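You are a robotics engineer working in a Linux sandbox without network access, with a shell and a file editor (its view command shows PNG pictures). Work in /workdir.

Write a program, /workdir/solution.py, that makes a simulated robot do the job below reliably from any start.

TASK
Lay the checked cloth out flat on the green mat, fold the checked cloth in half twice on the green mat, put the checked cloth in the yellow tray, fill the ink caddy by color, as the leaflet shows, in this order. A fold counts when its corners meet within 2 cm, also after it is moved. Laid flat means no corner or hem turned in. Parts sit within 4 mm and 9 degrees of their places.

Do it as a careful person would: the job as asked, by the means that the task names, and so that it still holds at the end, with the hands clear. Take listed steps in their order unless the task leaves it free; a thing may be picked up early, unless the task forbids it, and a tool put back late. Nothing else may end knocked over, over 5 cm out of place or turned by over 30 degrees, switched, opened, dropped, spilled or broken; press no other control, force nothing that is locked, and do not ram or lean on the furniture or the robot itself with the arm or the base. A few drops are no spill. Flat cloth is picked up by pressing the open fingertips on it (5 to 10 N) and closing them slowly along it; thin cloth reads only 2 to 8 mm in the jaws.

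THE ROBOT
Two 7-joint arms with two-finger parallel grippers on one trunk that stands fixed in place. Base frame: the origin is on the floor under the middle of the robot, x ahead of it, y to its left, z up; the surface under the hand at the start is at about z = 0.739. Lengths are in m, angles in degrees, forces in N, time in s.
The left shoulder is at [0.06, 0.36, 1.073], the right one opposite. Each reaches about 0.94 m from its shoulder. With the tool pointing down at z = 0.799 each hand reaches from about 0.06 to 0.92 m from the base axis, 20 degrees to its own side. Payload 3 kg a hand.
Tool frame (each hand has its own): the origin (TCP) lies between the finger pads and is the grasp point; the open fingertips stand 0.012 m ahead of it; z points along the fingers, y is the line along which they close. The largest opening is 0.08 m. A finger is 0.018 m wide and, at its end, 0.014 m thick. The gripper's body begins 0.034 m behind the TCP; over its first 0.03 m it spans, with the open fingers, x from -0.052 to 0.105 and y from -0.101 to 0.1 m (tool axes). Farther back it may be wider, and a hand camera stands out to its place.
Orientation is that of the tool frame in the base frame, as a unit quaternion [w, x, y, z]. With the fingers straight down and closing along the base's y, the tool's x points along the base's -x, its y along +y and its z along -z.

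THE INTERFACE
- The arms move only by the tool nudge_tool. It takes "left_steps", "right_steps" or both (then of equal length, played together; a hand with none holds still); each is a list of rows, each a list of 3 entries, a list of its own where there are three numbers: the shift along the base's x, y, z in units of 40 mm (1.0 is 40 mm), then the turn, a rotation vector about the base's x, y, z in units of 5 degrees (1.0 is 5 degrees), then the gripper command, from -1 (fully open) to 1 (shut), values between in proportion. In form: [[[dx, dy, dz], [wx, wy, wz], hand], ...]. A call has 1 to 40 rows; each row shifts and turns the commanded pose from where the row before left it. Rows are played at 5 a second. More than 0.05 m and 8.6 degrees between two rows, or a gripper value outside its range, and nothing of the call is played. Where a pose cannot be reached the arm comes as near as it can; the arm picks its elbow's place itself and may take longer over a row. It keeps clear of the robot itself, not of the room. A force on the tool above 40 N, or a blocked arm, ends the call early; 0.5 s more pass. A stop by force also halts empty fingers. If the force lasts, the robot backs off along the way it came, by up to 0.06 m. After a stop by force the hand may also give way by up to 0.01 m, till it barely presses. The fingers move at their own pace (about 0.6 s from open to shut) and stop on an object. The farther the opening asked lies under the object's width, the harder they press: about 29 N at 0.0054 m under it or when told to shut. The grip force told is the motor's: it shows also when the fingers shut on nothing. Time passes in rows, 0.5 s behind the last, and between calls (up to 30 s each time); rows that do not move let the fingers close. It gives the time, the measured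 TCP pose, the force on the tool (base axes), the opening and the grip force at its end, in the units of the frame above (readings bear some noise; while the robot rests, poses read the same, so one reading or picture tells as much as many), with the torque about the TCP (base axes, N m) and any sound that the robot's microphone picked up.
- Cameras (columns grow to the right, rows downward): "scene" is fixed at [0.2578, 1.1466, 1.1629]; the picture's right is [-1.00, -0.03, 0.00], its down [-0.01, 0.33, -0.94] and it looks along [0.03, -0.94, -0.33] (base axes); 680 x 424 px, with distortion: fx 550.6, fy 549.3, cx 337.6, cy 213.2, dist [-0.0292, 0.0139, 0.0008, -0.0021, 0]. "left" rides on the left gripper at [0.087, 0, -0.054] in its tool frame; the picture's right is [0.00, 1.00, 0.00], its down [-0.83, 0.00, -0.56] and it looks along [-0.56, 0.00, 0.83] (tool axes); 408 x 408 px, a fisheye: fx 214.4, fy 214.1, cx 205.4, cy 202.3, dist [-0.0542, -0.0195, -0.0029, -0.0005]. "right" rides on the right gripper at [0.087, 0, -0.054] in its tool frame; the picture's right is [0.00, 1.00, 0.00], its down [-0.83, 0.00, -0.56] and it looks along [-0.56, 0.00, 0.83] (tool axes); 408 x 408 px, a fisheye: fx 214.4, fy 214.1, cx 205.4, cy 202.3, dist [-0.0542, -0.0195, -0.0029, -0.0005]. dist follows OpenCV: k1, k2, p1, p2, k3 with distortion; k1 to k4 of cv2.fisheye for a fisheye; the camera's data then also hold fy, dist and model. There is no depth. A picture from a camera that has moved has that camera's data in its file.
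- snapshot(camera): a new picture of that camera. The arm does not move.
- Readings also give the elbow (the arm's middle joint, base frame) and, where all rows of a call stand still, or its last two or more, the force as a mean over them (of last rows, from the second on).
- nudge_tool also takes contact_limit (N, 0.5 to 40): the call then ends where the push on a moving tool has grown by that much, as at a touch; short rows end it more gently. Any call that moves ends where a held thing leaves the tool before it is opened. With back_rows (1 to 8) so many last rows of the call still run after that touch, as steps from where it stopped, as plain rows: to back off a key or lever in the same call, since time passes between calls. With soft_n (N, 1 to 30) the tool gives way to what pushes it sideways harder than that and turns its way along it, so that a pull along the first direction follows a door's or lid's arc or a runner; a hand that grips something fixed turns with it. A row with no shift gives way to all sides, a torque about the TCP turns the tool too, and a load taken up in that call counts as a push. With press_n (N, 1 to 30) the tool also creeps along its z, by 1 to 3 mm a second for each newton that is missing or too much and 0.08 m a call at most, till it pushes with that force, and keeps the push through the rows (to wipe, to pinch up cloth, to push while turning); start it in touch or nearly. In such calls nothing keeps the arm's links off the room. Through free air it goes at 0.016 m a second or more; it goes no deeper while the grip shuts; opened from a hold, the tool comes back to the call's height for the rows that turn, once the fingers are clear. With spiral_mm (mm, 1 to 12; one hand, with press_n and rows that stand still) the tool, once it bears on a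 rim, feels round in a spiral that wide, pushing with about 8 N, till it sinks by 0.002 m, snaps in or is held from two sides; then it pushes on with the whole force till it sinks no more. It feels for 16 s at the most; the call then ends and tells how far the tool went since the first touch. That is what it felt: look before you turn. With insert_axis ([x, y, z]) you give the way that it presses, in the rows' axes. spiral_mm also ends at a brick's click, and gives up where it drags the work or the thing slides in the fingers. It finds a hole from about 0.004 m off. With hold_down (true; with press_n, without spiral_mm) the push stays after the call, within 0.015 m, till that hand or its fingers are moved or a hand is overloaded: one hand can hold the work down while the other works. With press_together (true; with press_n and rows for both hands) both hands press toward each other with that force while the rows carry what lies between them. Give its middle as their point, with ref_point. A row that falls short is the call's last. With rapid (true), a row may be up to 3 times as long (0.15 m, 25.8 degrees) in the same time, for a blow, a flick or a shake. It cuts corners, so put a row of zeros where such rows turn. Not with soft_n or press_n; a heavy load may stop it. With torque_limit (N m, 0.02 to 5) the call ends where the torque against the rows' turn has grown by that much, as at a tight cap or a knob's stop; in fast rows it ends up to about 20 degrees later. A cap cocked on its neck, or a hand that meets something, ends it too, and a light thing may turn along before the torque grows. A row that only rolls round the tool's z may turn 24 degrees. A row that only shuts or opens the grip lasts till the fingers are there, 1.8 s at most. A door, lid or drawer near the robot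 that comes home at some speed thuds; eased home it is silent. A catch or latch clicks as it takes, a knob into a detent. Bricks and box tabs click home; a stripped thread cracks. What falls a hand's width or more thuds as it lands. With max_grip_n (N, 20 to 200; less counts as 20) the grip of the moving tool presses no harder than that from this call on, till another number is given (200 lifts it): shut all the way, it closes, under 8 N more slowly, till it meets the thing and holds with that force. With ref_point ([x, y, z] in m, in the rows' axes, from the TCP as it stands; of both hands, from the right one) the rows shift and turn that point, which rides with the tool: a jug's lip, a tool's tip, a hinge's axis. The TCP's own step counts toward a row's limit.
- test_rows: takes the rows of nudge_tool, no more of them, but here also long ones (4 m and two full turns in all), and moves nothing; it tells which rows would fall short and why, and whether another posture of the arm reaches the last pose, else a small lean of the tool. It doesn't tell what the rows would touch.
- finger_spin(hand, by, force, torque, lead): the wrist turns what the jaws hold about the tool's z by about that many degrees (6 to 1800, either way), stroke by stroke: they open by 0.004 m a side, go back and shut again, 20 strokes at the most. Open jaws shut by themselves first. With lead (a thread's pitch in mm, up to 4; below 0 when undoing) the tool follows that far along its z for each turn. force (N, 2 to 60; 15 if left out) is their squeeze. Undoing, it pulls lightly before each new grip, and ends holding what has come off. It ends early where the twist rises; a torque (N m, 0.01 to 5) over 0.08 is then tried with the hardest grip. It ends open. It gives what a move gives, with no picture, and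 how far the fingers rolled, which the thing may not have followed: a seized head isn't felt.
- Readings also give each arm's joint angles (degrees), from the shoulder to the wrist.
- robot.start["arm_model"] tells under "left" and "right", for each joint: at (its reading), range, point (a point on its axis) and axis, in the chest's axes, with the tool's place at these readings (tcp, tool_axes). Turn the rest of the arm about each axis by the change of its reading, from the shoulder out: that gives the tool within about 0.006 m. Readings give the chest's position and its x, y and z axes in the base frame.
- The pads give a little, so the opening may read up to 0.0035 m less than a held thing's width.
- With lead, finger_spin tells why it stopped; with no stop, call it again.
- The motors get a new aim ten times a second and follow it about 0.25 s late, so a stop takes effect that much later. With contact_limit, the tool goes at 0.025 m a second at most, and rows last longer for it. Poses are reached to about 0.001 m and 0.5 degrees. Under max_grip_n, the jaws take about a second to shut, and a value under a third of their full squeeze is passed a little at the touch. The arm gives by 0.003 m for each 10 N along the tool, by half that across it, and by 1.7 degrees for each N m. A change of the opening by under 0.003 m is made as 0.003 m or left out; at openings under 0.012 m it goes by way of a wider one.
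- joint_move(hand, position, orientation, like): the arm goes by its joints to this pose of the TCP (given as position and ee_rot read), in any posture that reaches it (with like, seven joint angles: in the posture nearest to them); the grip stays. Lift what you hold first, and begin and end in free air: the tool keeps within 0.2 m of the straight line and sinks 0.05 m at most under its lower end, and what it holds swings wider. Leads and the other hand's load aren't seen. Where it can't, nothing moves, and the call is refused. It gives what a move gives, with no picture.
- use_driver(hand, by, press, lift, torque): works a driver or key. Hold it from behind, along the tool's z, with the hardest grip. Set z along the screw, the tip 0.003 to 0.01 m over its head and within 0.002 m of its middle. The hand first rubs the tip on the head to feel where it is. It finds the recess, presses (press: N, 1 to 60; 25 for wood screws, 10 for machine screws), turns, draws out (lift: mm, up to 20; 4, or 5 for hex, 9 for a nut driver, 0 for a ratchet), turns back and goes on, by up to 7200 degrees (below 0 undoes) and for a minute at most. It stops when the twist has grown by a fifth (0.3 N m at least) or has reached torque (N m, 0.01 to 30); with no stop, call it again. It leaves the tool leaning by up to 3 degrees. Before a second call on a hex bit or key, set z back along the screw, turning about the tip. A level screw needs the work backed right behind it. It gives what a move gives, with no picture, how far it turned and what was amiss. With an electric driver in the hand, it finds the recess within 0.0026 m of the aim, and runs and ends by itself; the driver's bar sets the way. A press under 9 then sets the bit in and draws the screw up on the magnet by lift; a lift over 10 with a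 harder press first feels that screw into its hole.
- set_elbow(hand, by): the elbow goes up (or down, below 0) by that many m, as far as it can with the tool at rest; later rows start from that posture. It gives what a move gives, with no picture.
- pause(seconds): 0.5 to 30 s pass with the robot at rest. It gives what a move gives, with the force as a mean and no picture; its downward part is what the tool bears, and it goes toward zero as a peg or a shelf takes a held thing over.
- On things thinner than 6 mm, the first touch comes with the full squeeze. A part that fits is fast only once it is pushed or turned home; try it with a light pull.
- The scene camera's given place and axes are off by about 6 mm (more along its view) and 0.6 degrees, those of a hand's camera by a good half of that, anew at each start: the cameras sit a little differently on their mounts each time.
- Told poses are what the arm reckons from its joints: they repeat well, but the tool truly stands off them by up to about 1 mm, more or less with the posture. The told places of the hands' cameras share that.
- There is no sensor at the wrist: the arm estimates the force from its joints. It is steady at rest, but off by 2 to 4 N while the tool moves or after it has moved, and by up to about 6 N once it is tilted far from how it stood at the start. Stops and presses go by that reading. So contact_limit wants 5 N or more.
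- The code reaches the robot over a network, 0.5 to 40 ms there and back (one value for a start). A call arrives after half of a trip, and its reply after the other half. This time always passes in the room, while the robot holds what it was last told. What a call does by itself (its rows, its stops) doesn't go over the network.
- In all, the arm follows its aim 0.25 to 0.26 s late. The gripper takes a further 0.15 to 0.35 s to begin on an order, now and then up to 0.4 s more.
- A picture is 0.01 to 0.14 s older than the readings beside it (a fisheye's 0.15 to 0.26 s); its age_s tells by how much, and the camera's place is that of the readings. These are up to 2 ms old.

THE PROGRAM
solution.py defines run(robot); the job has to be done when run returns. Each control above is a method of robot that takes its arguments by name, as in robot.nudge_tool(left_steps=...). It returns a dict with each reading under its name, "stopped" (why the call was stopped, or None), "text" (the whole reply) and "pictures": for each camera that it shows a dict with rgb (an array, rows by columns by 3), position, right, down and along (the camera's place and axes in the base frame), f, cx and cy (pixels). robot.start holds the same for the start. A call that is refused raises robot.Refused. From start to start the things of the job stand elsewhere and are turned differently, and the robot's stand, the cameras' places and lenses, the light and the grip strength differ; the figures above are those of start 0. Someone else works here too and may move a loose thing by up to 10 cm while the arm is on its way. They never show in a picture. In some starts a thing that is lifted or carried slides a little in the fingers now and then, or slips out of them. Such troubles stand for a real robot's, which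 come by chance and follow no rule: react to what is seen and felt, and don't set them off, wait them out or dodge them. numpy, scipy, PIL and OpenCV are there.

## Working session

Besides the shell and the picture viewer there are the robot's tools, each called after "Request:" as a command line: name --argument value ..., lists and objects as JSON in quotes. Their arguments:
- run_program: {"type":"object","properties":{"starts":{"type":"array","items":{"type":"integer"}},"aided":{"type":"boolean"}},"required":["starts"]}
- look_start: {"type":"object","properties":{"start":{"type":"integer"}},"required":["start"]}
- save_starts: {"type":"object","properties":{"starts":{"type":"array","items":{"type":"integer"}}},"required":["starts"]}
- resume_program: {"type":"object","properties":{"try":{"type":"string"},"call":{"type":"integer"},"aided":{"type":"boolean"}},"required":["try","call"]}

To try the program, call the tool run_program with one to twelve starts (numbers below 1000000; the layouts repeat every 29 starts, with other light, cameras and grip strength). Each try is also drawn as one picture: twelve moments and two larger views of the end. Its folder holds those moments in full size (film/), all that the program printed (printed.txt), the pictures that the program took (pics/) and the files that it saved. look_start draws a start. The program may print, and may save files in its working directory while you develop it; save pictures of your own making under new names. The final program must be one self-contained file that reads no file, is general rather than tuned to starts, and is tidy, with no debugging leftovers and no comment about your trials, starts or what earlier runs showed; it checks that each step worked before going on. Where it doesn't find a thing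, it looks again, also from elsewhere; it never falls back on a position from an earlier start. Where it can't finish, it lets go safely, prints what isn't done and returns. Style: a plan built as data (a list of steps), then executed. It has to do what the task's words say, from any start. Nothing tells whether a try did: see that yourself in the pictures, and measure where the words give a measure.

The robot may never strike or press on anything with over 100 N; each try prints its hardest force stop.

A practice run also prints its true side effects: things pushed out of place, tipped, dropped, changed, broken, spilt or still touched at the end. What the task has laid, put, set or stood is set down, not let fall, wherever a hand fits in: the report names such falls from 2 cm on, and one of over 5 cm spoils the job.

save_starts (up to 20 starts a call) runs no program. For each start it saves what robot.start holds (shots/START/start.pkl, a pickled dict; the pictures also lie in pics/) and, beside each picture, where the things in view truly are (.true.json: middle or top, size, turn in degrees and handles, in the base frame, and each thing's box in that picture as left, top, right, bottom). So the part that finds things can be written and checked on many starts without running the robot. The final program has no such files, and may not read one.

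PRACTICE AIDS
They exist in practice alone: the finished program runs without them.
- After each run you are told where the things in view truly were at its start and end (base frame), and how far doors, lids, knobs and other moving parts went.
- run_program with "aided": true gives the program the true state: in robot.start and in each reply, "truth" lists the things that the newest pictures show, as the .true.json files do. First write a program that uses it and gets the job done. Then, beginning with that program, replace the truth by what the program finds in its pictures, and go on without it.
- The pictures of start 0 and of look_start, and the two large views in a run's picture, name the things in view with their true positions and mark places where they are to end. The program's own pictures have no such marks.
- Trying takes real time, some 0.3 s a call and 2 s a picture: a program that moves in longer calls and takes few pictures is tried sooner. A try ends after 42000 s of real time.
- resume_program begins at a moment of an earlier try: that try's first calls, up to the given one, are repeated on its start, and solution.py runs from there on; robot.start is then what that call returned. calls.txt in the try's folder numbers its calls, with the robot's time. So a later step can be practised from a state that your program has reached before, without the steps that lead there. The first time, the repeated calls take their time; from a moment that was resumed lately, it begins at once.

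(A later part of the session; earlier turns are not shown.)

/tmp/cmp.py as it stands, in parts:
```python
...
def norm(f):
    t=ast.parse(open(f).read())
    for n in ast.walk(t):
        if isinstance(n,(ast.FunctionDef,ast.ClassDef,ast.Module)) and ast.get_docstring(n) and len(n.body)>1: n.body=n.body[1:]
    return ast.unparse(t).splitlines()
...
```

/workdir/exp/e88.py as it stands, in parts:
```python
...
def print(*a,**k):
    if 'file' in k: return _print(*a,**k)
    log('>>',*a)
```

Request:
run_program --starts '[412,413,414,415,416,417,418,419,420,421,422,423]'

```text
start 412: the program ran to its end; ended at 112 s after 74 calls; force stops 0; side effects: none; picture: runs/176_start412/film.png
truly, at the start (base frame, m): checked cloth middle [0.413, 0.317, 0.746], its own corners [[0.307, 0.489, 0.702], [0.297, 0.188, 0.68], [0.542, 0.164, 0.745], [0.566, 0.449, 0.773]], 85% lying open; green mat top [0.51, -0.068, 0.746], turned -91.0 degrees; yellow tray top [0.618, 0.305, 0.748], turned -87.0 degrees; pink ink cube middle [0.368, -0.371, 0.755], turned -98.0 degrees; pink dauber middle [0.376, -0.446, 0.77], turned -134.0 degrees; pink ink refill middle [0.33, -0.445, 0.774], turned -1.0 degrees; yellow ink cube middle [0.348, -0.503, 0.755], turned -151.0 degrees; yellow dauber middle [0.419, -0.314, 0.77], turned 52.0 degrees; yellow ink refill middle [0.481, -0.384, 0.774], turned -70.0 degrees; blue ink cube middle [0.358, -0.312, 0.755], turned -106.0 degrees; blue dauber middle [0.421, -0.389, 0.77], turned -96.0 degrees; blue ink refill middle [0.466, -0.461, 0.774], turned -135.0 degrees; oak ink caddy middle [0.6, -0.395, 0.755], turned -91.0 degrees; yellow tray middle [0.618, 0.305, 0.758], turned -87.0 degrees
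truly, at the end (base frame, m): checked cloth middle [0.387, 0.228, 0.735], its own corners [[0.297, 0.367, 0.647], [0.296, 0.068, 0.678], [0.538, 0.097, 0.747], [0.502, 0.39, 0.768]], 78% lying open; green mat top [0.51, -0.068, 0.746], turned -91.0 degrees; yellow tray top [0.618, 0.305, 0.748], turned -87.0 degrees; pink ink cube middle [0.368, -0.371, 0.755], turned -98.0 degrees; pink dauber middle [0.376, -0.446, 0.77], turned -134.0 degrees; pink ink refill middle [0.33, -0.445, 0.774], turned -1.0 degrees; yellow ink cube middle [0.348, -0.503, 0.755], turned -151.0 degrees; yellow dauber middle [0.419, -0.314, 0.77], turned 52.0 degrees; yellow ink refill middle [0.481, -0.384, 0.774], turned -70.0 degrees; blue ink cube middle [0.358, -0.312, 0.755], turned -106.0 degrees; blue dauber middle [0.421, -0.389, 0.77], turned -96.0 degrees; blue ink refill middle [0.466, -0.461, 0.774], turned -135.0 degrees; folded blue baby t-shirt middle [0.456, 0.459, 0.765]; folded blue baby t-shirt middle [0.511, 0.517, 0.754]; oak ink caddy middle [0.6, -0.395, 0.755], turned -91.0 degrees; yellow tray middle [0.618, 0.305, 0.758], turned -87.0 degrees
Done: find the mat and the table's edge
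Trouble: the cloth is caught in the laundry
Trouble: the cloth is caught in the laundry
Trouble: the cloth is caught in the laundry
Trouble: the cloth is caught in the laundry
Done: take the hands clear
Not done: lay the cloth out flat on the mat
Not done: fold the cloth in half
Not done: fold the cloth in half again
Not done: put the cloth in the tray
Not done: fill the ink caddy by colour

start 413: the program ran to its end; ended at 625 s after 378 calls; force stops 0; side effects: none; picture: runs/176_start413/film.png
truly, at the start (base frame, m): checked cloth middle [0.627, 0.322, 0.735], its own corners [[0.534, 0.498, 0.689], [0.515, 0.198, 0.665], [0.743, 0.151, 0.744], [0.79, 0.45, 0.742]], 86% lying open; green mat top [0.715, -0.021, 0.743], turned -94.0 degrees; yellow tray top [0.883, 0.296, 0.745], turned -95.0 degrees; pink ink cube middle [0.62, -0.446, 0.752], turned -3.0 degrees; pink dauber middle [0.556, -0.293, 0.767], turned -155.0 degrees; pink ink refill middle [0.558, -0.361, 0.771], turned -154.0 degrees; yellow ink cube middle [0.538, -0.417, 0.752], turned -50.0 degrees; yellow dauber middle [0.646, -0.24, 0.767], turned 27.0 degrees; yellow ink refill middle [0.625, -0.372, 0.771], turned -96.0 degrees; blue ink cube middle [0.67, -0.396, 0.752], turned -172.0 degrees; blue dauber middle [0.661, -0.32, 0.767], turned 61.0 degrees; blue ink refill middle [0.673, -0.448, 0.771], turned -91.0 degrees; oak ink caddy middle [0.787, -0.352, 0.752], turned -94.0 degrees; yellow tray middle [0.883, 0.296, 0.755], turned -95.0 degrees
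truly, at the end (base frame, m): checked cloth middle [0.885, 0.299, 0.754], its own corners [[0.807, 0.234, 0.746], [0.806, 0.242, 0.752], [0.807, 0.233, 0.75], [0.817, 0.237, 0.748]], 26% lying open; green mat top [0.715, -0.021, 0.743], turned -94.0 degrees; yellow tray top [0.883, 0.296, 0.745], turned -95.0 degrees; pink ink cube middle [0.738, -0.282, 0.765], turned -4.0 degrees; pink dauber middle [0.793, -0.287, 0.78], turned -152.0 degrees; pink ink refill middle [0.843, -0.29, 0.784], turned 178.0 degrees; yellow ink cube middle [0.735, -0.337, 0.765], turned -5.0 degrees; yellow dauber middle [0.789, -0.342, 0.78], turned -18.0 degrees; yellow ink refill middle [0.839, -0.344, 0.784], turned -66.0 degrees; blue ink cube middle [0.729, -0.391, 0.765], turned 176.0 degrees; blue dauber middle [0.786, -0.395, 0.78], turned 59.0 degrees; blue ink refill middle [0.835, -0.398, 0.784], turned -46.0 degrees
Done: find the mat and the table's edge
Done: lay the cloth out flat on the mat
Done: fold the cloth in half
Done: fold the cloth in half again
Done: put the cloth in the tray
Trouble: the pink dauber is no longer where it was
Done: fill the ink caddy by colour
Done: take the hands clear

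start 414: the program ran to its end; ended at 577 s after 335 calls; force stops 0; side effects: none; picture: runs/176_start414/film.png
truly, at the start (base frame, m): checked cloth middle [0.363, 0.378, 0.737], its own corners [[0.259, 0.538, 0.681], [0.272, 0.236, 0.667], [0.502, 0.226, 0.747], [0.503, 0.529, 0.745]], 84% lying open; green mat top [0.494, 0.043, 0.746], turned -88.0 degrees; yellow tray top [0.642, 0.406, 0.748], turned -98.0 degrees; pink ink cube middle [0.347, -0.26, 0.755], turned -90.0 degrees; pink dauber middle [0.471, -0.352, 0.77], turned -20.0 degrees; pink ink refill middle [0.468, -0.221, 0.774], turned -158.0 degrees; yellow ink cube middle [0.337, -0.377, 0.755], turned -72.0 degrees; yellow dauber middle [0.403, -0.217, 0.77], turned -149.0 degrees; yellow ink refill middle [0.386, -0.36, 0.774], turned -98.0 degrees; blue ink cube middle [0.346, -0.193, 0.755], turned -11.0 degrees; blue dauber middle [0.47, -0.271, 0.77], turned -74.0 degrees; blue ink refill middle [0.56, -0.392, 0.774], turned -82.0 degrees; oak ink caddy middle [0.603, -0.278, 0.755], turned -88.0 degrees; yellow tray middle [0.642, 0.406, 0.758], turned -98.0 degrees; ink caddy leaflet middle [0.85, -0.051, 0.877], turned -99.0 degrees
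truly, at the end (base frame, m): checked cloth middle [0.641, 0.411, 0.758], its own corners [[0.56, 0.361, 0.749], [0.564, 0.362, 0.754], [0.567, 0.351, 0.753], [0.568, 0.362, 0.751]], 22% lying open; green mat top [0.494, 0.043, 0.746], turned -88.0 degrees; yellow tray top [0.642, 0.406, 0.748], turned -98.0 degrees; pink ink cube middle [0.554, -0.223, 0.768], turned 91.0 degrees; pink dauber middle [0.609, -0.221, 0.783], turned -21.0 degrees; pink ink refill middle [0.659, -0.22, 0.787], turned -115.0 degrees; yellow ink cube middle [0.555, -0.275, 0.768], turned 91.0 degrees; yellow dauber middle [0.611, -0.275, 0.783], turned 165.0 degrees; yellow ink refill middle [0.66, -0.274, 0.787], turned -98.0 degrees; blue ink cube middle [0.556, -0.329, 0.768], turned -89.0 degrees; blue dauber middle [0.611, -0.328, 0.783], turned -76.0 degrees; blue ink refill middle [0.661, -0.328, 0.787], turned -158.0 degrees; folded blue baby t-shirt middle [0.467, 0.636, 0.773]; folded blue baby t-shirt middle [0.462, 0.63, 0.754]; oak ink caddy middle [0.605, -0.275, 0.755], turned -89.0 degrees; yellow tray middle [0.642, 0.406, 0.758], turned -98.0 degrees
Done: find the mat and the table's edge
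Done: lay the cloth out flat on the mat
Done: fold the cloth in half
Done: fold the cloth in half again
Done: put the cloth in the tray
Done: fill the ink caddy by colour
Done: take the hands clear

start 415: the program ran to its end; ended at 1058 s after 692 calls; force stops 0; side effects: none; picture: runs/176_start415/film.png
truly, at the start (base frame, m): checked cloth middle [0.47, 0.434, 0.748], its own corners [[0.359, 0.582, 0.684], [0.361, 0.284, 0.698], [0.622, 0.301, 0.751], [0.596, 0.592, 0.78]], 84% lying open; green mat top [0.583, 0.126, 0.75], turned -89.0 degrees; yellow tray top [0.675, 0.472, 0.752], turned -92.0 degrees; pink ink cube middle [0.425, -0.186, 0.758], turned -110.0 degrees; pink dauber middle [0.496, -0.255, 0.774], turned -93.0 degrees; pink ink refill middle [0.486, -0.195, 0.778], turned -4.0 degrees; yellow ink cube middle [0.438, -0.265, 0.758], turned 161.0 degrees; yellow dauber middle [0.559, -0.132, 0.774], turned -91.0 degrees; yellow ink refill middle [0.503, -0.094, 0.778], turned 106.0 degrees; blue ink cube middle [0.435, -0.12, 0.758], turned 167.0 degrees; blue dauber middle [0.567, -0.188, 0.774], turned 41.0 degrees; blue ink refill middle [0.551, -0.246, 0.778], turned -86.0 degrees; oak ink caddy middle [0.683, -0.198, 0.759], turned -89.0 degrees; yellow tray middle [0.675, 0.472, 0.762], turned -92.0 degrees; folded blue baby t-shirt middle [0.573, 0.72, 0.776]; folded blue baby t-shirt middle [0.567, 0.714, 0.757]
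truly, at the end (base frame, m): checked cloth middle [0.674, 0.474, 0.762], its own corners [[0.596, 0.412, 0.753], [0.602, 0.421, 0.762], [0.603, 0.415, 0.761], [0.604, 0.415, 0.756]], 22% lying open; green mat top [0.583, 0.126, 0.75], turned -89.0 degrees; yellow tray top [0.675, 0.472, 0.752], turned -92.0 degrees; pink ink cube middle [0.626, -0.154, 0.771], turned -176.0 degrees; pink dauber middle [0.682, -0.152, 0.787], turned 151.0 degrees; pink ink refill middle [0.73, -0.15, 0.791], turned -3.0 degrees; yellow ink cube middle [0.629, -0.209, 0.771], turned -177.0 degrees; yellow dauber middle [0.684, -0.207, 0.787], turned -48.0 degrees; yellow ink refill middle [0.733, -0.203, 0.791], turned 170.0 degrees; blue ink cube middle [0.633, -0.263, 0.771], turned -176.0 degrees; blue dauber middle [0.687, -0.261, 0.787], turned 71.0 degrees; blue ink refill middle [0.736, -0.256, 0.791], turned -98.0 degrees; folded blue baby t-shirt middle [0.573, 0.72, 0.776]; folded blue baby t-shirt middle [0.567, 0.714, 0.757]; yellow tray middle [0.675, 0.472, 0.762], turned -92.0 degrees; oak ink caddy middle [0.68, -0.206, 0.759], turned -87.0 degrees
Done: find the mat and the table's edge
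Done: lay the cloth out flat on the mat
Done: fold the cloth in half
Done: fold the cloth in half again
Done: put the cloth in the tray
Trouble: the pink refill slipped from the fingers
Trouble: the blue cube is not in the fingers as it should be
Done: fill the ink caddy by colour
Done: take the hands clear

start 416: the program ran to its end; ended at 732 s after 480 calls; force stops 0; side effects: none; picture: runs/176_start416/film.png
truly, at the start (base frame, m): checked cloth middle [0.359, 0.494, 0.74], its own corners [[0.254, 0.656, 0.688], [0.271, 0.356, 0.664], [0.497, 0.34, 0.751], [0.5, 0.643, 0.749]], 84% lying open; green mat top [0.503, 0.151, 0.75], turned -86.0 degrees; yellow tray top [0.648, 0.495, 0.752], turned -95.0 degrees; pink ink cube middle [0.348, -0.173, 0.758], turned 76.0 degrees; pink dauber middle [0.486, -0.238, 0.774], turned -99.0 degrees; pink ink refill middle [0.493, -0.184, 0.778], turned -78.0 degrees; yellow ink cube middle [0.368, -0.25, 0.758], turned -133.0 degrees; yellow dauber middle [0.421, -0.089, 0.774], turned 131.0 degrees; yellow ink refill middle [0.409, -0.186, 0.778], turned -143.0 degrees; blue ink cube middle [0.36, -0.088, 0.758], turned -47.0 degrees; blue dauber middle [0.486, -0.133, 0.774], turned -53.0 degrees; blue ink refill middle [0.404, -0.142, 0.778], turned -93.0 degrees; oak ink caddy middle [0.623, -0.166, 0.759], turned -86.0 degrees; ink caddy leaflet middle [0.842, 0.033, 0.881], turned -80.0 degrees; yellow tray middle [0.648, 0.495, 0.762], turned -95.0 degrees; folded blue baby t-shirt middle [0.456, 0.744, 0.777]
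truly, at the end (base frame, m): checked cloth middle [0.647, 0.5, 0.761], its own corners [[0.572, 0.433, 0.753], [0.582, 0.435, 0.759], [0.583, 0.432, 0.757], [0.581, 0.437, 0.755]], 23% lying open; green mat top [0.503, 0.151, 0.75], turned -86.0 degrees; yellow tray top [0.648, 0.495, 0.752], turned -95.0 degrees; pink ink cube middle [0.568, -0.117, 0.771], turned 93.0 degrees; pink dauber middle [0.622, -0.113, 0.787], turned -99.0 degrees; pink ink refill middle [0.672, -0.111, 0.791], turned 147.0 degrees; yellow ink cube middle [0.569, -0.169, 0.771], turned -177.0 degrees; yellow dauber middle [0.626, -0.167, 0.787], turned 177.0 degrees; yellow ink refill middle [0.675, -0.164, 0.791], turned -144.0 degrees; blue ink cube middle [0.574, -0.223, 0.771], turned -87.0 degrees; blue dauber middle [0.628, -0.222, 0.787], turned 27.0 degrees; blue ink refill middle [0.677, -0.218, 0.791], turned -13.0 degrees; folded blue baby t-shirt middle [0.456, 0.744, 0.777]; folded blue baby t-shirt middle [0.451, 0.737, 0.757]; oak ink caddy middle [0.621, -0.167, 0.759], turned -87.0 degrees; yellow tray middle [0.648, 0.495, 0.762], turned -95.0 degrees
Done: find the mat and the table's edge
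Done: lay the cloth out flat on the mat
Done: fold the cloth in half
Done: fold the cloth in half again
Done: put the cloth in the tray
Trouble: the blue dauber is not in the fingers as it should be
Trouble: the yellow cube is not in the fingers as it should be
Done: fill the ink caddy by colour
Done: take the hands clear

start 417: the program ran to its end; ended at 521 s after 323 calls; force stops 0; side effects: none; picture: runs/176_start417/film.png
truly, at the start (base frame, m): checked cloth middle [0.451, 0.392, 0.727], its own corners [[0.341, 0.535, 0.66], [0.342, 0.234, 0.686], [0.607, 0.255, 0.735], [0.579, 0.556, 0.733]], 90% lying open; green mat top [0.561, 0.062, 0.734], turned -90.0 degrees; yellow tray top [0.708, 0.434, 0.736], turned -95.0 degrees; pink ink cube middle [0.409, -0.253, 0.742], turned -110.0 degrees; pink dauber middle [0.539, -0.321, 0.758], turned -89.0 degrees; pink ink refill middle [0.546, -0.223, 0.762], turned -165.0 degrees; yellow ink cube middle [0.428, -0.386, 0.742], turned -45.0 degrees; yellow dauber middle [0.524, -0.156, 0.759], turned 158.0 degrees; yellow ink refill middle [0.519, -0.278, 0.762], turned -167.0 degrees; blue ink cube middle [0.468, -0.154, 0.744], turned -49.0 degrees; blue dauber middle [0.49, -0.22, 0.758], turned -7.0 degrees; blue ink refill middle [0.426, -0.324, 0.762], turned 34.0 degrees; oak ink caddy middle [0.658, -0.263, 0.743], turned -90.0 degrees; yellow tray middle [0.708, 0.434, 0.746], turned -95.0 degrees; ink caddy leaflet middle [0.903, 0.0, 0.865], turned -94.0 degrees
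truly, at the end (base frame, m): checked cloth middle [0.713, 0.433, 0.743], its own corners [[0.628, 0.366, 0.737], [0.638, 0.383, 0.743], [0.635, 0.385, 0.742], [0.64, 0.37, 0.739]], 21% lying open; green mat top [0.561, 0.062, 0.734], turned -90.0 degrees; yellow tray top [0.708, 0.434, 0.736], turned -95.0 degrees; pink ink cube middle [0.607, -0.207, 0.755], turned -91.0 degrees; pink dauber middle [0.663, -0.207, 0.771], turned -89.0 degrees; pink ink refill middle [0.712, -0.207, 0.775], turned -166.0 degrees; yellow ink cube middle [0.607, -0.261, 0.755], turned 0.0 degrees; yellow dauber middle [0.661, -0.26, 0.771], turned 112.0 degrees; yellow ink refill middle [0.711, -0.262, 0.775], turned 118.0 degrees; blue ink cube middle [0.605, -0.315, 0.755], turned -91.0 degrees; blue dauber middle [0.661, -0.315, 0.771], turned -8.0 degrees; blue ink refill middle [0.711, -0.316, 0.775], turned -11.0 degrees; folded blue baby t-shirt middle [0.557, 0.657, 0.761]; folded blue baby t-shirt middle [0.551, 0.65, 0.741]; oak ink caddy middle [0.657, -0.261, 0.743], turned -90.0 degrees; yellow tray middle [0.708, 0.434, 0.746], turned -95.0 degrees
Done: find the mat and the table's edge
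Done: lay the cloth out flat on the mat
Done: fold the cloth in half
Done: fold the cloth in half again
Done: put the cloth in the tray
Done: fill the ink caddy by colour
Done: take the hands clear

start 418: the program ran to its end; ended at 531 s after 321 calls; force stops 0; side effects: none; picture: runs/176_start418/film.png
truly, at the start (base frame, m): checked cloth middle [0.441, 0.434, 0.738], its own corners [[0.344, 0.607, 0.689], [0.335, 0.307, 0.666], [0.561, 0.266, 0.747], [0.599, 0.566, 0.745]], 85% lying open; green mat top [0.54, 0.103, 0.746], turned -93.0 degrees; yellow tray top [0.745, 0.434, 0.748], turned -125.0 degrees; pink ink cube middle [0.365, -0.214, 0.755], turned -97.0 degrees; pink dauber middle [0.48, -0.213, 0.77], turned -18.0 degrees; pink ink refill middle [0.495, -0.146, 0.774], turned 96.0 degrees; yellow ink cube middle [0.341, -0.272, 0.755], turned -107.0 degrees; yellow dauber middle [0.435, -0.129, 0.77], turned -92.0 degrees; yellow ink refill middle [0.409, -0.271, 0.774], turned 94.0 degrees; blue ink cube middle [0.375, -0.139, 0.755], turned 29.0 degrees; blue dauber middle [0.415, -0.317, 0.77], turned 17.0 degrees; blue ink refill middle [0.471, -0.263, 0.774], turned -155.0 degrees; oak ink caddy middle [0.622, -0.226, 0.755], turned -93.0 degrees; ink caddy leaflet middle [0.878, 0.007, 0.877], turned -106.0 degrees; yellow tray middle [0.745, 0.434, 0.758], turned -125.0 degrees
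truly, at the end (base frame, m): checked cloth middle [0.745, 0.435, 0.758], its own corners [[0.643, 0.418, 0.749], [0.656, 0.429, 0.753], [0.655, 0.424, 0.753], [0.655, 0.415, 0.751]], 22% lying open; green mat top [0.54, 0.103, 0.746], turned -93.0 degrees; yellow tray top [0.745, 0.434, 0.748], turned -125.0 degrees; pink ink cube middle [0.572, -0.17, 0.768], turned 176.0 degrees; pink dauber middle [0.627, -0.172, 0.783], turned -18.0 degrees; pink ink refill middle [0.676, -0.176, 0.787], turned 96.0 degrees; yellow ink cube middle [0.569, -0.223, 0.768], turned 87.0 degrees; yellow dauber middle [0.625, -0.227, 0.783], turned -47.0 degrees; yellow ink refill middle [0.674, -0.229, 0.787], turned 144.0 degrees; blue ink cube middle [0.566, -0.279, 0.768], turned -3.0 degrees; blue dauber middle [0.623, -0.28, 0.783], turned 17.0 degrees; blue ink refill middle [0.671, -0.283, 0.787], turned 159.0 degrees; folded blue baby t-shirt middle [0.564, 0.697, 0.773]; folded blue baby t-shirt middle [0.558, 0.691, 0.754]; oak ink caddy middle [0.62, -0.226, 0.755], turned -93.0 degrees
Done: find the mat and the table's edge
Done: lay the cloth out flat on the mat
Done: fold the cloth in half
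Done: fold the cloth in half again
Done: put the cloth in the tray
Done: fill the ink caddy by colour
Done: take the hands clear

start 419: the program ran to its end; ended at 620 s after 375 calls; force stops 0; side effects: none; picture: runs/176_start419/film.png
truly, at the start (base frame, m): checked cloth middle [0.529, 0.363, 0.742], its own corners [[0.438, 0.513, 0.67], [0.405, 0.214, 0.702], [0.671, 0.213, 0.748], [0.668, 0.512, 0.758]], 88% lying open; green mat top [0.602, 0.009, 0.749], turned -96.0 degrees; yellow tray top [0.83, 0.32, 0.751], turned -108.0 degrees; pink ink cube middle [0.415, -0.305, 0.758], turned -96.0 degrees; pink dauber middle [0.543, -0.331, 0.773], turned 84.0 degrees; pink ink refill middle [0.441, -0.215, 0.777], turned 162.0 degrees; yellow ink cube middle [0.399, -0.374, 0.758], turned -85.0 degrees; yellow dauber middle [0.48, -0.275, 0.773], turned -88.0 degrees; yellow ink refill middle [0.526, -0.389, 0.777], turned -98.0 degrees; blue ink cube middle [0.549, -0.235, 0.758], turned -131.0 degrees; blue dauber middle [0.466, -0.35, 0.773], turned 99.0 degrees; blue ink refill middle [0.542, -0.285, 0.777], turned -94.0 degrees; oak ink caddy middle [0.664, -0.325, 0.758], turned -96.0 degrees; yellow tray middle [0.83, 0.32, 0.761], turned -108.0 degrees; ink caddy leaflet middle [0.946, -0.108, 0.88], turned -110.0 degrees
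truly, at the end (base frame, m): checked cloth middle [0.83, 0.326, 0.761], its own corners [[0.747, 0.282, 0.754], [0.742, 0.284, 0.764], [0.743, 0.28, 0.764], [0.752, 0.286, 0.758]], 26% lying open; green mat top [0.602, 0.009, 0.749], turned -96.0 degrees; yellow tray top [0.83, 0.32, 0.751], turned -108.0 degrees; pink ink cube middle [0.621, -0.267, 0.771], turned -101.0 degrees; pink dauber middle [0.676, -0.277, 0.786], turned 79.0 degrees; pink ink refill middle [0.725, -0.287, 0.79], turned -159.0 degrees; yellow ink cube middle [0.61, -0.319, 0.771], turned -102.0 degrees; yellow dauber middle [0.665, -0.33, 0.786], turned -137.0 degrees; yellow ink refill middle [0.713, -0.34, 0.79], turned -132.0 degrees; blue ink cube middle [0.601, -0.371, 0.771], turned -101.0 degrees; blue dauber middle [0.653, -0.382, 0.786], turned 94.0 degrees; blue ink refill middle [0.703, -0.391, 0.79], turned -38.0 degrees; oak ink caddy middle [0.66, -0.329, 0.758], turned -101.0 degrees; folded blue baby t-shirt middle [0.663, 0.6, 0.776]; folded blue baby t-shirt middle [0.657, 0.595, 0.757]
Done: find the mat and the table's edge
Done: lay the cloth out flat on the mat
Done: fold the cloth in half
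Done: fold the cloth in half again
Done: put the cloth in the tray
Done: fill the ink caddy by colour
Done: take the hands clear

start 420: the program ran to its end; ended at 556 s after 353 calls; force stops 0; side effects: none; picture: runs/176_start420/film.png
truly, at the start (base frame, m): checked cloth middle [0.408, 0.373, 0.73], its own corners [[0.293, 0.525, 0.675], [0.321, 0.226, 0.662], [0.559, 0.232, 0.739], [0.538, 0.534, 0.737]], 84% lying open; green mat top [0.558, 0.054, 0.738], turned -84.0 degrees; yellow tray top [0.666, 0.4, 0.74], turned -87.0 degrees; pink ink cube middle [0.438, -0.246, 0.747], turned -77.0 degrees; pink dauber middle [0.557, -0.199, 0.762], turned 98.0 degrees; pink ink refill middle [0.55, -0.361, 0.766], turned 157.0 degrees; yellow ink cube middle [0.432, -0.356, 0.747], turned -80.0 degrees; yellow dauber middle [0.572, -0.287, 0.762], turned -89.0 degrees; yellow ink refill middle [0.436, -0.401, 0.766], turned -91.0 degrees; blue ink cube middle [0.42, -0.179, 0.748], turned -148.0 degrees; blue dauber middle [0.51, -0.298, 0.762], turned 132.0 degrees; blue ink refill middle [0.488, -0.225, 0.766], turned -138.0 degrees; yellow tray middle [0.666, 0.4, 0.75], turned -87.0 degrees; oak ink caddy middle [0.69, -0.258, 0.747], turned -84.0 degrees; folded blue baby t-shirt middle [0.489, 0.644, 0.765]; folded blue baby t-shirt middle [0.484, 0.638, 0.746]
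truly, at the end (base frame, m): checked cloth middle [0.669, 0.403, 0.747], its own corners [[0.603, 0.328, 0.741], [0.598, 0.333, 0.747], [0.603, 0.328, 0.747], [0.613, 0.332, 0.743]], 27% lying open; green mat top [0.558, 0.054, 0.738], turned -84.0 degrees; yellow tray top [0.666, 0.4, 0.74], turned -87.0 degrees; pink ink cube middle [0.631, -0.212, 0.76], turned -84.0 degrees; pink dauber middle [0.686, -0.206, 0.775], turned 99.0 degrees; pink ink refill middle [0.736, -0.2, 0.779], turned 142.0 degrees; yellow ink cube middle [0.637, -0.267, 0.76], turned -83.0 degrees; yellow dauber middle [0.692, -0.259, 0.775], turned -132.0 degrees; yellow ink refill middle [0.742, -0.252, 0.779], turned -164.0 degrees; blue ink cube middle [0.644, -0.318, 0.76], turned -83.0 degrees; blue dauber middle [0.699, -0.313, 0.775], turned 133.0 degrees; blue ink refill middle [0.749, -0.306, 0.779], turned -137.0 degrees; folded blue baby t-shirt middle [0.489, 0.644, 0.765]; folded blue baby t-shirt middle [0.484, 0.638, 0.746]; yellow tray middle [0.666, 0.4, 0.75], turned -87.0 degrees; oak ink caddy middle [0.689, -0.259, 0.747], turned -83.0 degrees
Done: find the mat and the table's edge
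Done: lay the cloth out flat on the mat
Done: fold the cloth in half
Done: fold the cloth in half again
Done: put the cloth in the tray
Trouble: the yellow dauber is no longer where it was
Done: fill the ink caddy by colour
Done: take the hands clear

start 421: the program ran to its end; ended at 821 s after 470 calls; force stops 0; side effects: none; picture: runs/176_start421/film.png
truly, at the start (base frame, m): checked cloth middle [0.547, 0.201, 0.765], its own corners [[0.527, 0.331, 0.75], [0.519, 0.13, 0.749], [0.642, 0.208, 0.747], [0.578, 0.262, 0.747]], 26% lying open; green mat top [0.688, -0.1, 0.749], turned -86.0 degrees; yellow tray top [0.824, 0.239, 0.751], turned -95.0 degrees; pink ink cube middle [0.557, -0.442, 0.757], turned 174.0 degrees; pink dauber middle [0.677, -0.5, 0.773], turned -111.0 degrees; pink ink refill middle [0.663, -0.362, 0.777], turned -86.0 degrees; yellow ink cube middle [0.575, -0.513, 0.757], turned -66.0 degrees; yellow dauber middle [0.609, -0.378, 0.773], turned -64.0 degrees; yellow ink refill middle [0.675, -0.407, 0.777], turned -60.0 degrees; blue ink cube middle [0.546, -0.364, 0.757], turned -92.0 degrees; blue dauber middle [0.627, -0.434, 0.773], turned -62.0 degrees; blue ink refill middle [0.638, -0.322, 0.777], turned -125.0 degrees; yellow tray middle [0.824, 0.239, 0.761], turned -95.0 degrees; folded blue baby t-shirt middle [0.645, 0.493, 0.775]; folded blue baby t-shirt middle [0.64, 0.486, 0.756]
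truly, at the end (base frame, m): checked cloth middle [0.82, 0.243, 0.761], its own corners [[0.753, 0.171, 0.76], [0.757, 0.174, 0.761], [0.746, 0.198, 0.758], [0.745, 0.208, 0.757]], 20% lying open; green mat top [0.688, -0.1, 0.749], turned -86.0 degrees; yellow tray top [0.824, 0.239, 0.751], turned -95.0 degrees; pink ink cube middle [0.753, -0.368, 0.77], turned -177.0 degrees; pink dauber middle [0.808, -0.364, 0.786], turned -112.0 degrees; pink ink refill middle [0.857, -0.361, 0.79], turned -61.0 degrees; yellow ink cube middle [0.754, -0.422, 0.77], turned -87.0 degrees; yellow dauber middle [0.81, -0.42, 0.786], turned -108.0 degrees; yellow ink refill middle [0.859, -0.416, 0.79], turned 46.0 degrees; blue ink cube middle [0.759, -0.475, 0.77], turned -87.0 degrees; blue dauber middle [0.813, -0.473, 0.786], turned -32.0 degrees; blue ink refill middle [0.864, -0.469, 0.79], turned -65.0 degrees; folded blue baby t-shirt middle [0.645, 0.493, 0.775]; folded blue baby t-shirt middle [0.64, 0.486, 0.756]
Done: find the mat and the table's edge
Done: lay the cloth out flat on the mat
Done: fold the cloth in half
Done: fold the cloth in half again
Done: put the cloth in the tray
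Done: fill the ink caddy by colour
Done: take the hands clear

start 422: the program ran to its end; ended at 534 s after 336 calls; force stops 0; side effects: none; picture: runs/176_start422/film.png
truly, at the start (base frame, m): checked cloth middle [0.544, 0.34, 0.742], its own corners [[0.427, 0.5, 0.698], [0.422, 0.198, 0.694], [0.685, 0.188, 0.748], [0.691, 0.487, 0.746]], 91% lying open; green mat top [0.641, 0.021, 0.747], turned -91.0 degrees; yellow tray top [0.793, 0.36, 0.749], turned -100.0 degrees; pink ink cube middle [0.46, -0.316, 0.755], turned -26.0 degrees; pink dauber middle [0.536, -0.379, 0.771], turned -89.0 degrees; pink ink refill middle [0.459, -0.262, 0.775], turned 24.0 degrees; yellow ink cube middle [0.475, -0.379, 0.755], turned -24.0 degrees; yellow dauber middle [0.6, -0.202, 0.771], turned -131.0 degrees; yellow ink refill middle [0.609, -0.274, 0.775], turned 45.0 degrees; blue ink cube middle [0.521, -0.225, 0.755], turned 1.0 degrees; blue dauber middle [0.549, -0.312, 0.771], turned -103.0 degrees; blue ink refill middle [0.595, -0.372, 0.775], turned 163.0 degrees; oak ink caddy middle [0.734, -0.305, 0.756], turned -91.0 degrees; yellow tray middle [0.793, 0.36, 0.759], turned -100.0 degrees
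truly, at the end (base frame, m): checked cloth middle [0.797, 0.364, 0.756], its own corners [[0.711, 0.307, 0.75], [0.712, 0.314, 0.758], [0.717, 0.307, 0.757], [0.723, 0.308, 0.752]], 27% lying open; green mat top [0.641, 0.021, 0.747], turned -91.0 degrees; yellow tray top [0.793, 0.36, 0.749], turned -100.0 degrees; pink ink cube middle [0.684, -0.25, 0.768], turned -1.0 degrees; pink dauber middle [0.737, -0.251, 0.784], turned -88.0 degrees; pink ink refill middle [0.787, -0.252, 0.788], turned 84.0 degrees; yellow ink cube middle [0.682, -0.304, 0.768], turned -1.0 degrees; yellow dauber middle [0.739, -0.304, 0.784], turned -86.0 degrees; yellow ink refill middle [0.788, -0.305, 0.788], turned 45.0 degrees; blue ink cube middle [0.683, -0.359, 0.768], turned 0.0 degrees; blue dauber middle [0.737, -0.359, 0.784], turned -103.0 degrees; blue ink refill middle [0.786, -0.359, 0.788], turned 117.0 degrees; folded blue baby t-shirt middle [0.645, 0.616, 0.774]; folded blue baby t-shirt middle [0.639, 0.61, 0.754]; oak ink caddy middle [0.734, -0.305, 0.756], turned -91.0 degrees
Done: find the mat and the table's edge
Done: lay the cloth out flat on the mat
Done: fold the cloth in half
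Done: fold the cloth in half again
Done: put the cloth in the tray
Done: fill the ink caddy by colour
Done: take the hands clear

start 423: the program ran to its end; ended at 540 s after 334 calls; force stops 0; side effects: none; picture: runs/176_start423/film.png
truly, at the start (base frame, m): checked cloth middle [0.431, 0.513, 0.731], its own corners [[0.336, 0.67, 0.669], [0.327, 0.375, 0.664], [0.568, 0.362, 0.741], [0.575, 0.66, 0.738]], 85% lying open; green mat top [0.549, 0.167, 0.739], turned -89.0 degrees; yellow tray top [0.678, 0.545, 0.741], turned -98.0 degrees; pink ink cube middle [0.389, -0.11, 0.748], turned -92.0 degrees; pink dauber middle [0.464, -0.246, 0.763], turned -101.0 degrees; pink ink refill middle [0.484, -0.053, 0.767], turned 138.0 degrees; yellow ink cube middle [0.397, -0.203, 0.748], turned -113.0 degrees; yellow dauber middle [0.534, -0.082, 0.763], turned 20.0 degrees; yellow ink refill middle [0.521, -0.184, 0.767], turned -3.0 degrees; blue ink cube middle [0.463, -0.174, 0.748], turned 164.0 degrees; blue dauber middle [0.446, -0.112, 0.763], turned 83.0 degrees; blue ink refill middle [0.518, -0.238, 0.767], turned 103.0 degrees; oak ink caddy middle [0.65, -0.157, 0.748], turned -89.0 degrees; yellow tray middle [0.678, 0.545, 0.751], turned -98.0 degrees; ink caddy leaflet middle [0.881, -0.029, 0.87], turned -95.0 degrees; folded blue baby t-shirt middle [0.538, 0.761, 0.766]
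truly, at the end (base frame, m): checked cloth middle [0.681, 0.549, 0.748], its own corners [[0.596, 0.485, 0.742], [0.601, 0.497, 0.754], [0.615, 0.483, 0.753], [0.607, 0.491, 0.745]], 27% lying open; green mat top [0.549, 0.167, 0.739], turned -89.0 degrees; yellow tray top [0.678, 0.545, 0.741], turned -98.0 degrees; pink ink cube middle [0.596, -0.104, 0.761], turned -89.0 degrees; pink dauber middle [0.652, -0.103, 0.776], turned -100.0 degrees; pink ink refill middle [0.701, -0.102, 0.78], turned 137.0 degrees; yellow ink cube middle [0.597, -0.159, 0.761], turned -89.0 degrees; yellow dauber middle [0.652, -0.158, 0.776], turned 66.0 degrees; yellow ink refill middle [0.703, -0.157, 0.78], turned -3.0 degrees; blue ink cube middle [0.598, -0.212, 0.761], turned -178.0 degrees; blue dauber middle [0.653, -0.211, 0.776], turned 83.0 degrees; blue ink refill middle [0.702, -0.21, 0.78], turned -11.0 degrees; folded blue baby t-shirt middle [0.538, 0.761, 0.766]; folded blue baby t-shirt middle [0.533, 0.755, 0.747]; oak ink caddy middle [0.648, -0.157, 0.748], turned -89.0 degrees; yellow tray middle [0.678, 0.545, 0.751], turned -98.0 degrees
Done: find the mat and the table's edge
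Done: lay the cloth out flat on the mat
Done: fold the cloth in half
Done: fold the cloth in half again
Done: put the cloth in the tray
Done: fill the ink caddy by colour
Done: take the hands clear
```

```bash
cd /workdir && cat > tools/fin.py <<'EOF'
import numpy as np,itertools
D={
400:(-112,[[0.727,0.301,0.744],[0.728,0.317,0.75],[0.726,0.307,0.748],[0.731,0.311,0.746]]),
401:(-67,[[0.704,0.429,0.74],[0.704,0.437,0.749],[0.712,0.435,0.747],[0.714,0.436,0.742]]),
402:(-96,[[0.606,0.429,0.748],[0.608,0.426,0.753],[0.61,0.418,0.753],[0.614,0.431,0.75]]),
403:(-116,[[0.636,0.442,0.749],[0.636,0.447,0.756],[0.634,0.437,0.756],[0.643,0.444,0.751]]),
405:(-117,[[0.79,0.311,0.744],[0.788,0.314,0.75],[0.789,0.308,0.75],[0.801,0.307,0.746]]),
406:(-79,[[0.536,0.415,0.744],[0.527,0.41,0.75],[0.53,0.404,0.748],[0.535,0.411,0.746]]),
407:(-98,[[0.56,0.442,0.738],[0.557,0.437,0.745],[0.56,0.431,0.744],[0.566,0.442,0.74]]),
408:(-82,[[0.689,0.312,0.746],[0.689,0.314,0.753],[0.693,0.31,0.752],[0.7,0.315,0.748]]),
409:(-109,[[0.786,0.179,0.742],[0.787,0.183,0.748],[0.789,0.178,0.747],[0.795,0.178,0.744]]),
410:(-102,[[0.659,0.283,0.749],[0.66,0.269,0.752],[0.654,0.275,0.756],[0.662,0.287,0.747]]),
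411:(-105,[[0.595,0.256,0.745],[0.589,0.248,0.752],[0.591,0.243,0.75],[0.601,0.254,0.747]]),
413:(-95,[[0.807,0.234,0.746],[0.806,0.242,0.752],[0.807,0.233,0.75],[0.817,0.237,0.748]]),
414:(-98,[[0.56,0.361,0.749],[0.564,0.362,0.754],[0.567,0.351,0.753],[0.568,0.362,0.751]]),
415:(-92,[[0.596,0.412,0.753],[0.602,0.421,0.762],[0.603,0.415,0.761],[0.604,0.415,0.756]]),
416:(-95,[[0.572,0.433,0.753],[0.582,0.435,0.759],[0.583,0.432,0.757],[0.581,0.437,0.755]]),
417:(-95,[[0.628,0.366,0.737],[0.638,0.383,0.743],[0.635,0.385,0.742],[0.64,0.37,0.739]]),
418:(-125,[[0.643,0.418,0.749],[0.656,0.429,0.753],[0.655,0.424,0.753],[0.655,0.415,0.751]]),
419:(-108,[[0.747,0.282,0.754],[0.742,0.284,0.764],[0.743,0.28,0.764],[0.752,0.286,0.758]]),
420:(-87,[[0.603,0.328,0.741],[0.598,0.333,0.747],[0.603,0.328,0.747],[0.613,0.332,0.743]]),
421:(-95,[[0.753,0.171,0.76],[0.757,0.174,0.761],[0.746,0.198,0.758],[0.745,0.208,0.757]]),
422:(-100,[[0.711,0.307,0.75],[0.712,0.314,0.758],[0.717,0.307,0.757],[0.723,0.308,0.752]]),
423:(-98,[[0.596,0.485,0.742],[0.601,0.497,0.754],[0.615,0.483,0.753],[0.607,0.491,0.745]]),
}
A=[]
for s,(y,C) in D.items():
    C=np.array(C)*1000;a=np.radians(y+90);R=np.array([[np.cos(a),np.sin(a),0],[-np.sin(a),np.cos(a),0],[0,0,1]])
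    L=(C-C[3])@R.T;d={p:np.linalg.norm(C[p[0]]-C[p[1]]) for p in itertools.combinations(range(4),2)}
    w=max(d,key=d.get);print(s,'c0',L[0].round(),'c2',L[2].round(),'c1',L[1].round(),'worst',w,round(d[w],1))
    if s not in(410,421):A.append(L)
A=np.array(A);print(A.mean(0).round(1));print(A.std(0).round(1))
EOF
python3 tools/fin.py; cat tools/fs.sh; tools/fs.sh 173 | cut -c1-220 | head -70
```

```text
400 c0 [  0. -11.  -2.] c2 [-3. -6.  2.] c1 [-5.  4.  4.] worst (0, 1) 17.1
401 c0 [-12.  -3.  -2.] c2 [-2. -0.  5.] c1 [-9.  5.  7.] worst (0, 3) 12.4
402 c0 [-8. -3. -2.] c2 [ -3. -13.   3.] c1 [-5. -6.  3.] worst (2, 3) 13.9
403 c0 [-5. -5. -2.] c2 [ -5. -10.   5.] c1 [-8. -0.  5.] worst (2, 3) 12.4
405 c0 [-12.  -1.  -2.] c2 [-11.  -5.   4.] c1 [-15.   0.   4.] worst (1, 3) 15.3
406 c0 [ 2.  4. -2.] c2 [-6. -6.  2.] c1 [-8.  1.  4.] worst (0, 2) 13.2
407 c0 [-6. -1. -2.] c2 [ -4. -12.   4.] c1 [-8. -6.  5.] worst (2, 3) 13.2
408 c0 [-11.  -1.  -2.] c2 [-8. -4.  4.] c1 [-11.   1.   5.] worst (1, 3) 12.1
409 c0 [-9. -2. -2.] c2 [-6. -2.  3.] c1 [-9.  2.  4.] worst (1, 3) 10.2
410 c0 [-2. -5.  2.] c2 [ -5. -13.   9.] c1 [  2. -18.   5.] worst (1, 3) 18.8
411 c0 [-6.  0. -2.] c2 [ -7. -13.   3.] c1 [-10.  -9.   5.] worst (2, 3) 15.2
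413 c0 [-10.  -4.  -2.] c2 [-10.  -5.   2.] c1 [-11.   4.   4.] worst (1, 3) 12.7
414 c0 [-8. -2. -2.] c2 [  1. -11.   2.] c1 [-4. -1.  3.] worst (0, 2) 12.8
415 c0 [-8. -3. -3.] c2 [-1. -0.  5.] c1 [-2.  6.  6.] worst (0, 1) 14.1
416 c0 [-9. -5. -2.] c2 [ 2. -5.  2.] c1 [ 1. -2.  4.] worst (0, 1) 11.8
417 c0 [-12.  -5.  -2.] c2 [-6. 15.  3.] c1 [-3. 13.  4.] worst (0, 2) 20.9
418 c0 [-12.  -4.  -2.] c2 [-5.  7.  2.] c1 [-7. 12.  2.] worst (0, 1) 17.5
419 c0 [-4. -5. -4.] c2 [-7. -8.  6.] c1 [-9. -5.  6.] worst (2, 3) 12.4
420 c0 [-10.  -3.  -2.] c2 [-10.  -3.   4.] c1 [-15.   2.   4.] worst (1, 3) 15.6
421 c0 [ 11. -36.   3.] c2 [  2. -10.   1.] c1 [ 15. -33.   4.] worst (0, 3) 38.0
422 c0 [-12.  -3.  -2.] c2 [-6. -2.  5.] c1 [-12.   4.   6.] worst (1, 3) 13.9
423 c0 [-10.  -7.  -3.] c2 [ 9. -7.  8.] c1 [-7.  5.  9.] worst (0, 2) 22.0
[[-8.  -3.3 -2.2]
 [-7.9  1.5  4.7]
 [-4.4 -4.5  3.7]
 [ 0.   0.   0. ]]
[[3.8 2.9 0.5]
 [3.9 5.4 1.5]
 [4.5 6.6 1.6]
 [0.  0.  0. ]]
#!/bin/bash
cd /workdir; for d in runs/$1*; do echo "${d#runs/}: $(grep -E "pat HALF|fold_again|stow|>> (Tr|Not)" $d/log.txt | grep -v '!!' | head -${2:-8} | sed -E 's/^[0-9]+ c[0-9]+ #[0-9]+ //; s/ALL4 //; s/ 0\.[0-9]+$//;s/pat HALF/H/;s/fold_again/Q/;s/stow/T/;s/ x[0-9-]+//;s/\],\[/ /g;s/\[\[/(/;s/\]\]/)/' | cut -c1-70 | paste -sd'|')"; done
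173_start203: H (4,5,-2 -5,-7,-2) top 8|Q 12 (3,-1,-2 4,-2,-4 9,-6,-6) top 19|T 15 (2,-4,-1 5,-7,-3 1,-15,-5) top 28
173_start204: H (10,1,-2 -1,-2,-1) top 13|Q 10 (3,1,-1 -5,6,-5 -3,-4,-7) top 26|T 11 (4,-5,0 10,0,-5 1,-1,-7) top 27|>> Trouble: the blue dauber is no longer where it was|>> Trouble: a hand met something on its way|>> Tr
173_start205: H (11,1,-2 -1,-2,-1) top 14|Q 14 (5,3,-1 3,13,-6 4,1,-7) top 30|T 17 (4,-6,-1 15,-5,-6 2,-5,-7) top 28|>> Trouble: the pink dauber is no longer where it was
173_start206: H (7,8,-2 -5,-2,0) top 7|Q 13 (8,0,-3 -5,-4,-4 4,-11,-6) top 24|T 13 (0,-9,-3 0,3,-3 -6,-6,-5) top 24
173_start208: H (10,3,-2 1,-1,-2) top 13|Q 12 (4,3,0 3,8,-4 4,-4,-6) top 27|T 14 (4,-3,-1 12,-3,-6 7,0,-7) top 27|>> Trouble: the yellow dauber is no longer where it was
173_start210: H (10,5,-2 0,-3,-2) top 12|Q 12 (5,3,1 -2,11,-4 3,1,-6) top 22|T 14 (3,-6,0 13,-1,-4 6,-6,-6) top 26
173_start211: H (8,6,-2 1,0,-2) top 10|Q 13 (4,4,-1 -8,6,-5 -3,-2,-7) top 24|T 12 (4,-6,-1 8,4,-5 0,0,-7) top 25|>> Trouble: the pink cube is not in the fingers as it should be|>> Trouble: the pink cube slipped from the 
173_start212: H (7,7,-1 -5,-3,0) top 8|Q 13 (7,0,-2 4,2,-5 11,-5,-6) top 21|T 17 (1,-9,-1 7,-8,-5 2,-15,-7) top 27
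173_start213: H (7,4,-2 -3,-3,-1) top 7|Q 13 (3,0,-2 6,3,-4 11,-6,-6) top 23|T 14 (0,-4,-2 5,-8,-3 -3,-12,-5) top 24|>> Trouble: the fingers met something beside the pink dauber
173_start221: H (8,6,-2 -4,-1,-1) top 11|Q 11 (3,-2,-2 2,1,-5 6,-6,-7) top 24|T 13 (-1,-3,-2 4,-4,-5 0,-10,-7) top 27
173_start225: H (8,6,-1 2,3,0) top 12|Q 12 (7,3,-1 0,11,-5 7,2,-6) top 31|T 13 (3,-9,0 12,-4,-3 7,-10,-5) top 30|>> Trouble: the blue refill is not in the fingers as it should be|>> Trouble: the blue dauber is not in the
173_start227: H (9,4,-1 -1,-1,-1) top 13|Q 10 (4,4,-1 -4,6,-5 0,-3,-6) top 24|T 12 (5,-5,-1 11,0,-5 4,-3,-6) top 24|>> Trouble: the pink cube is no longer where it was
```

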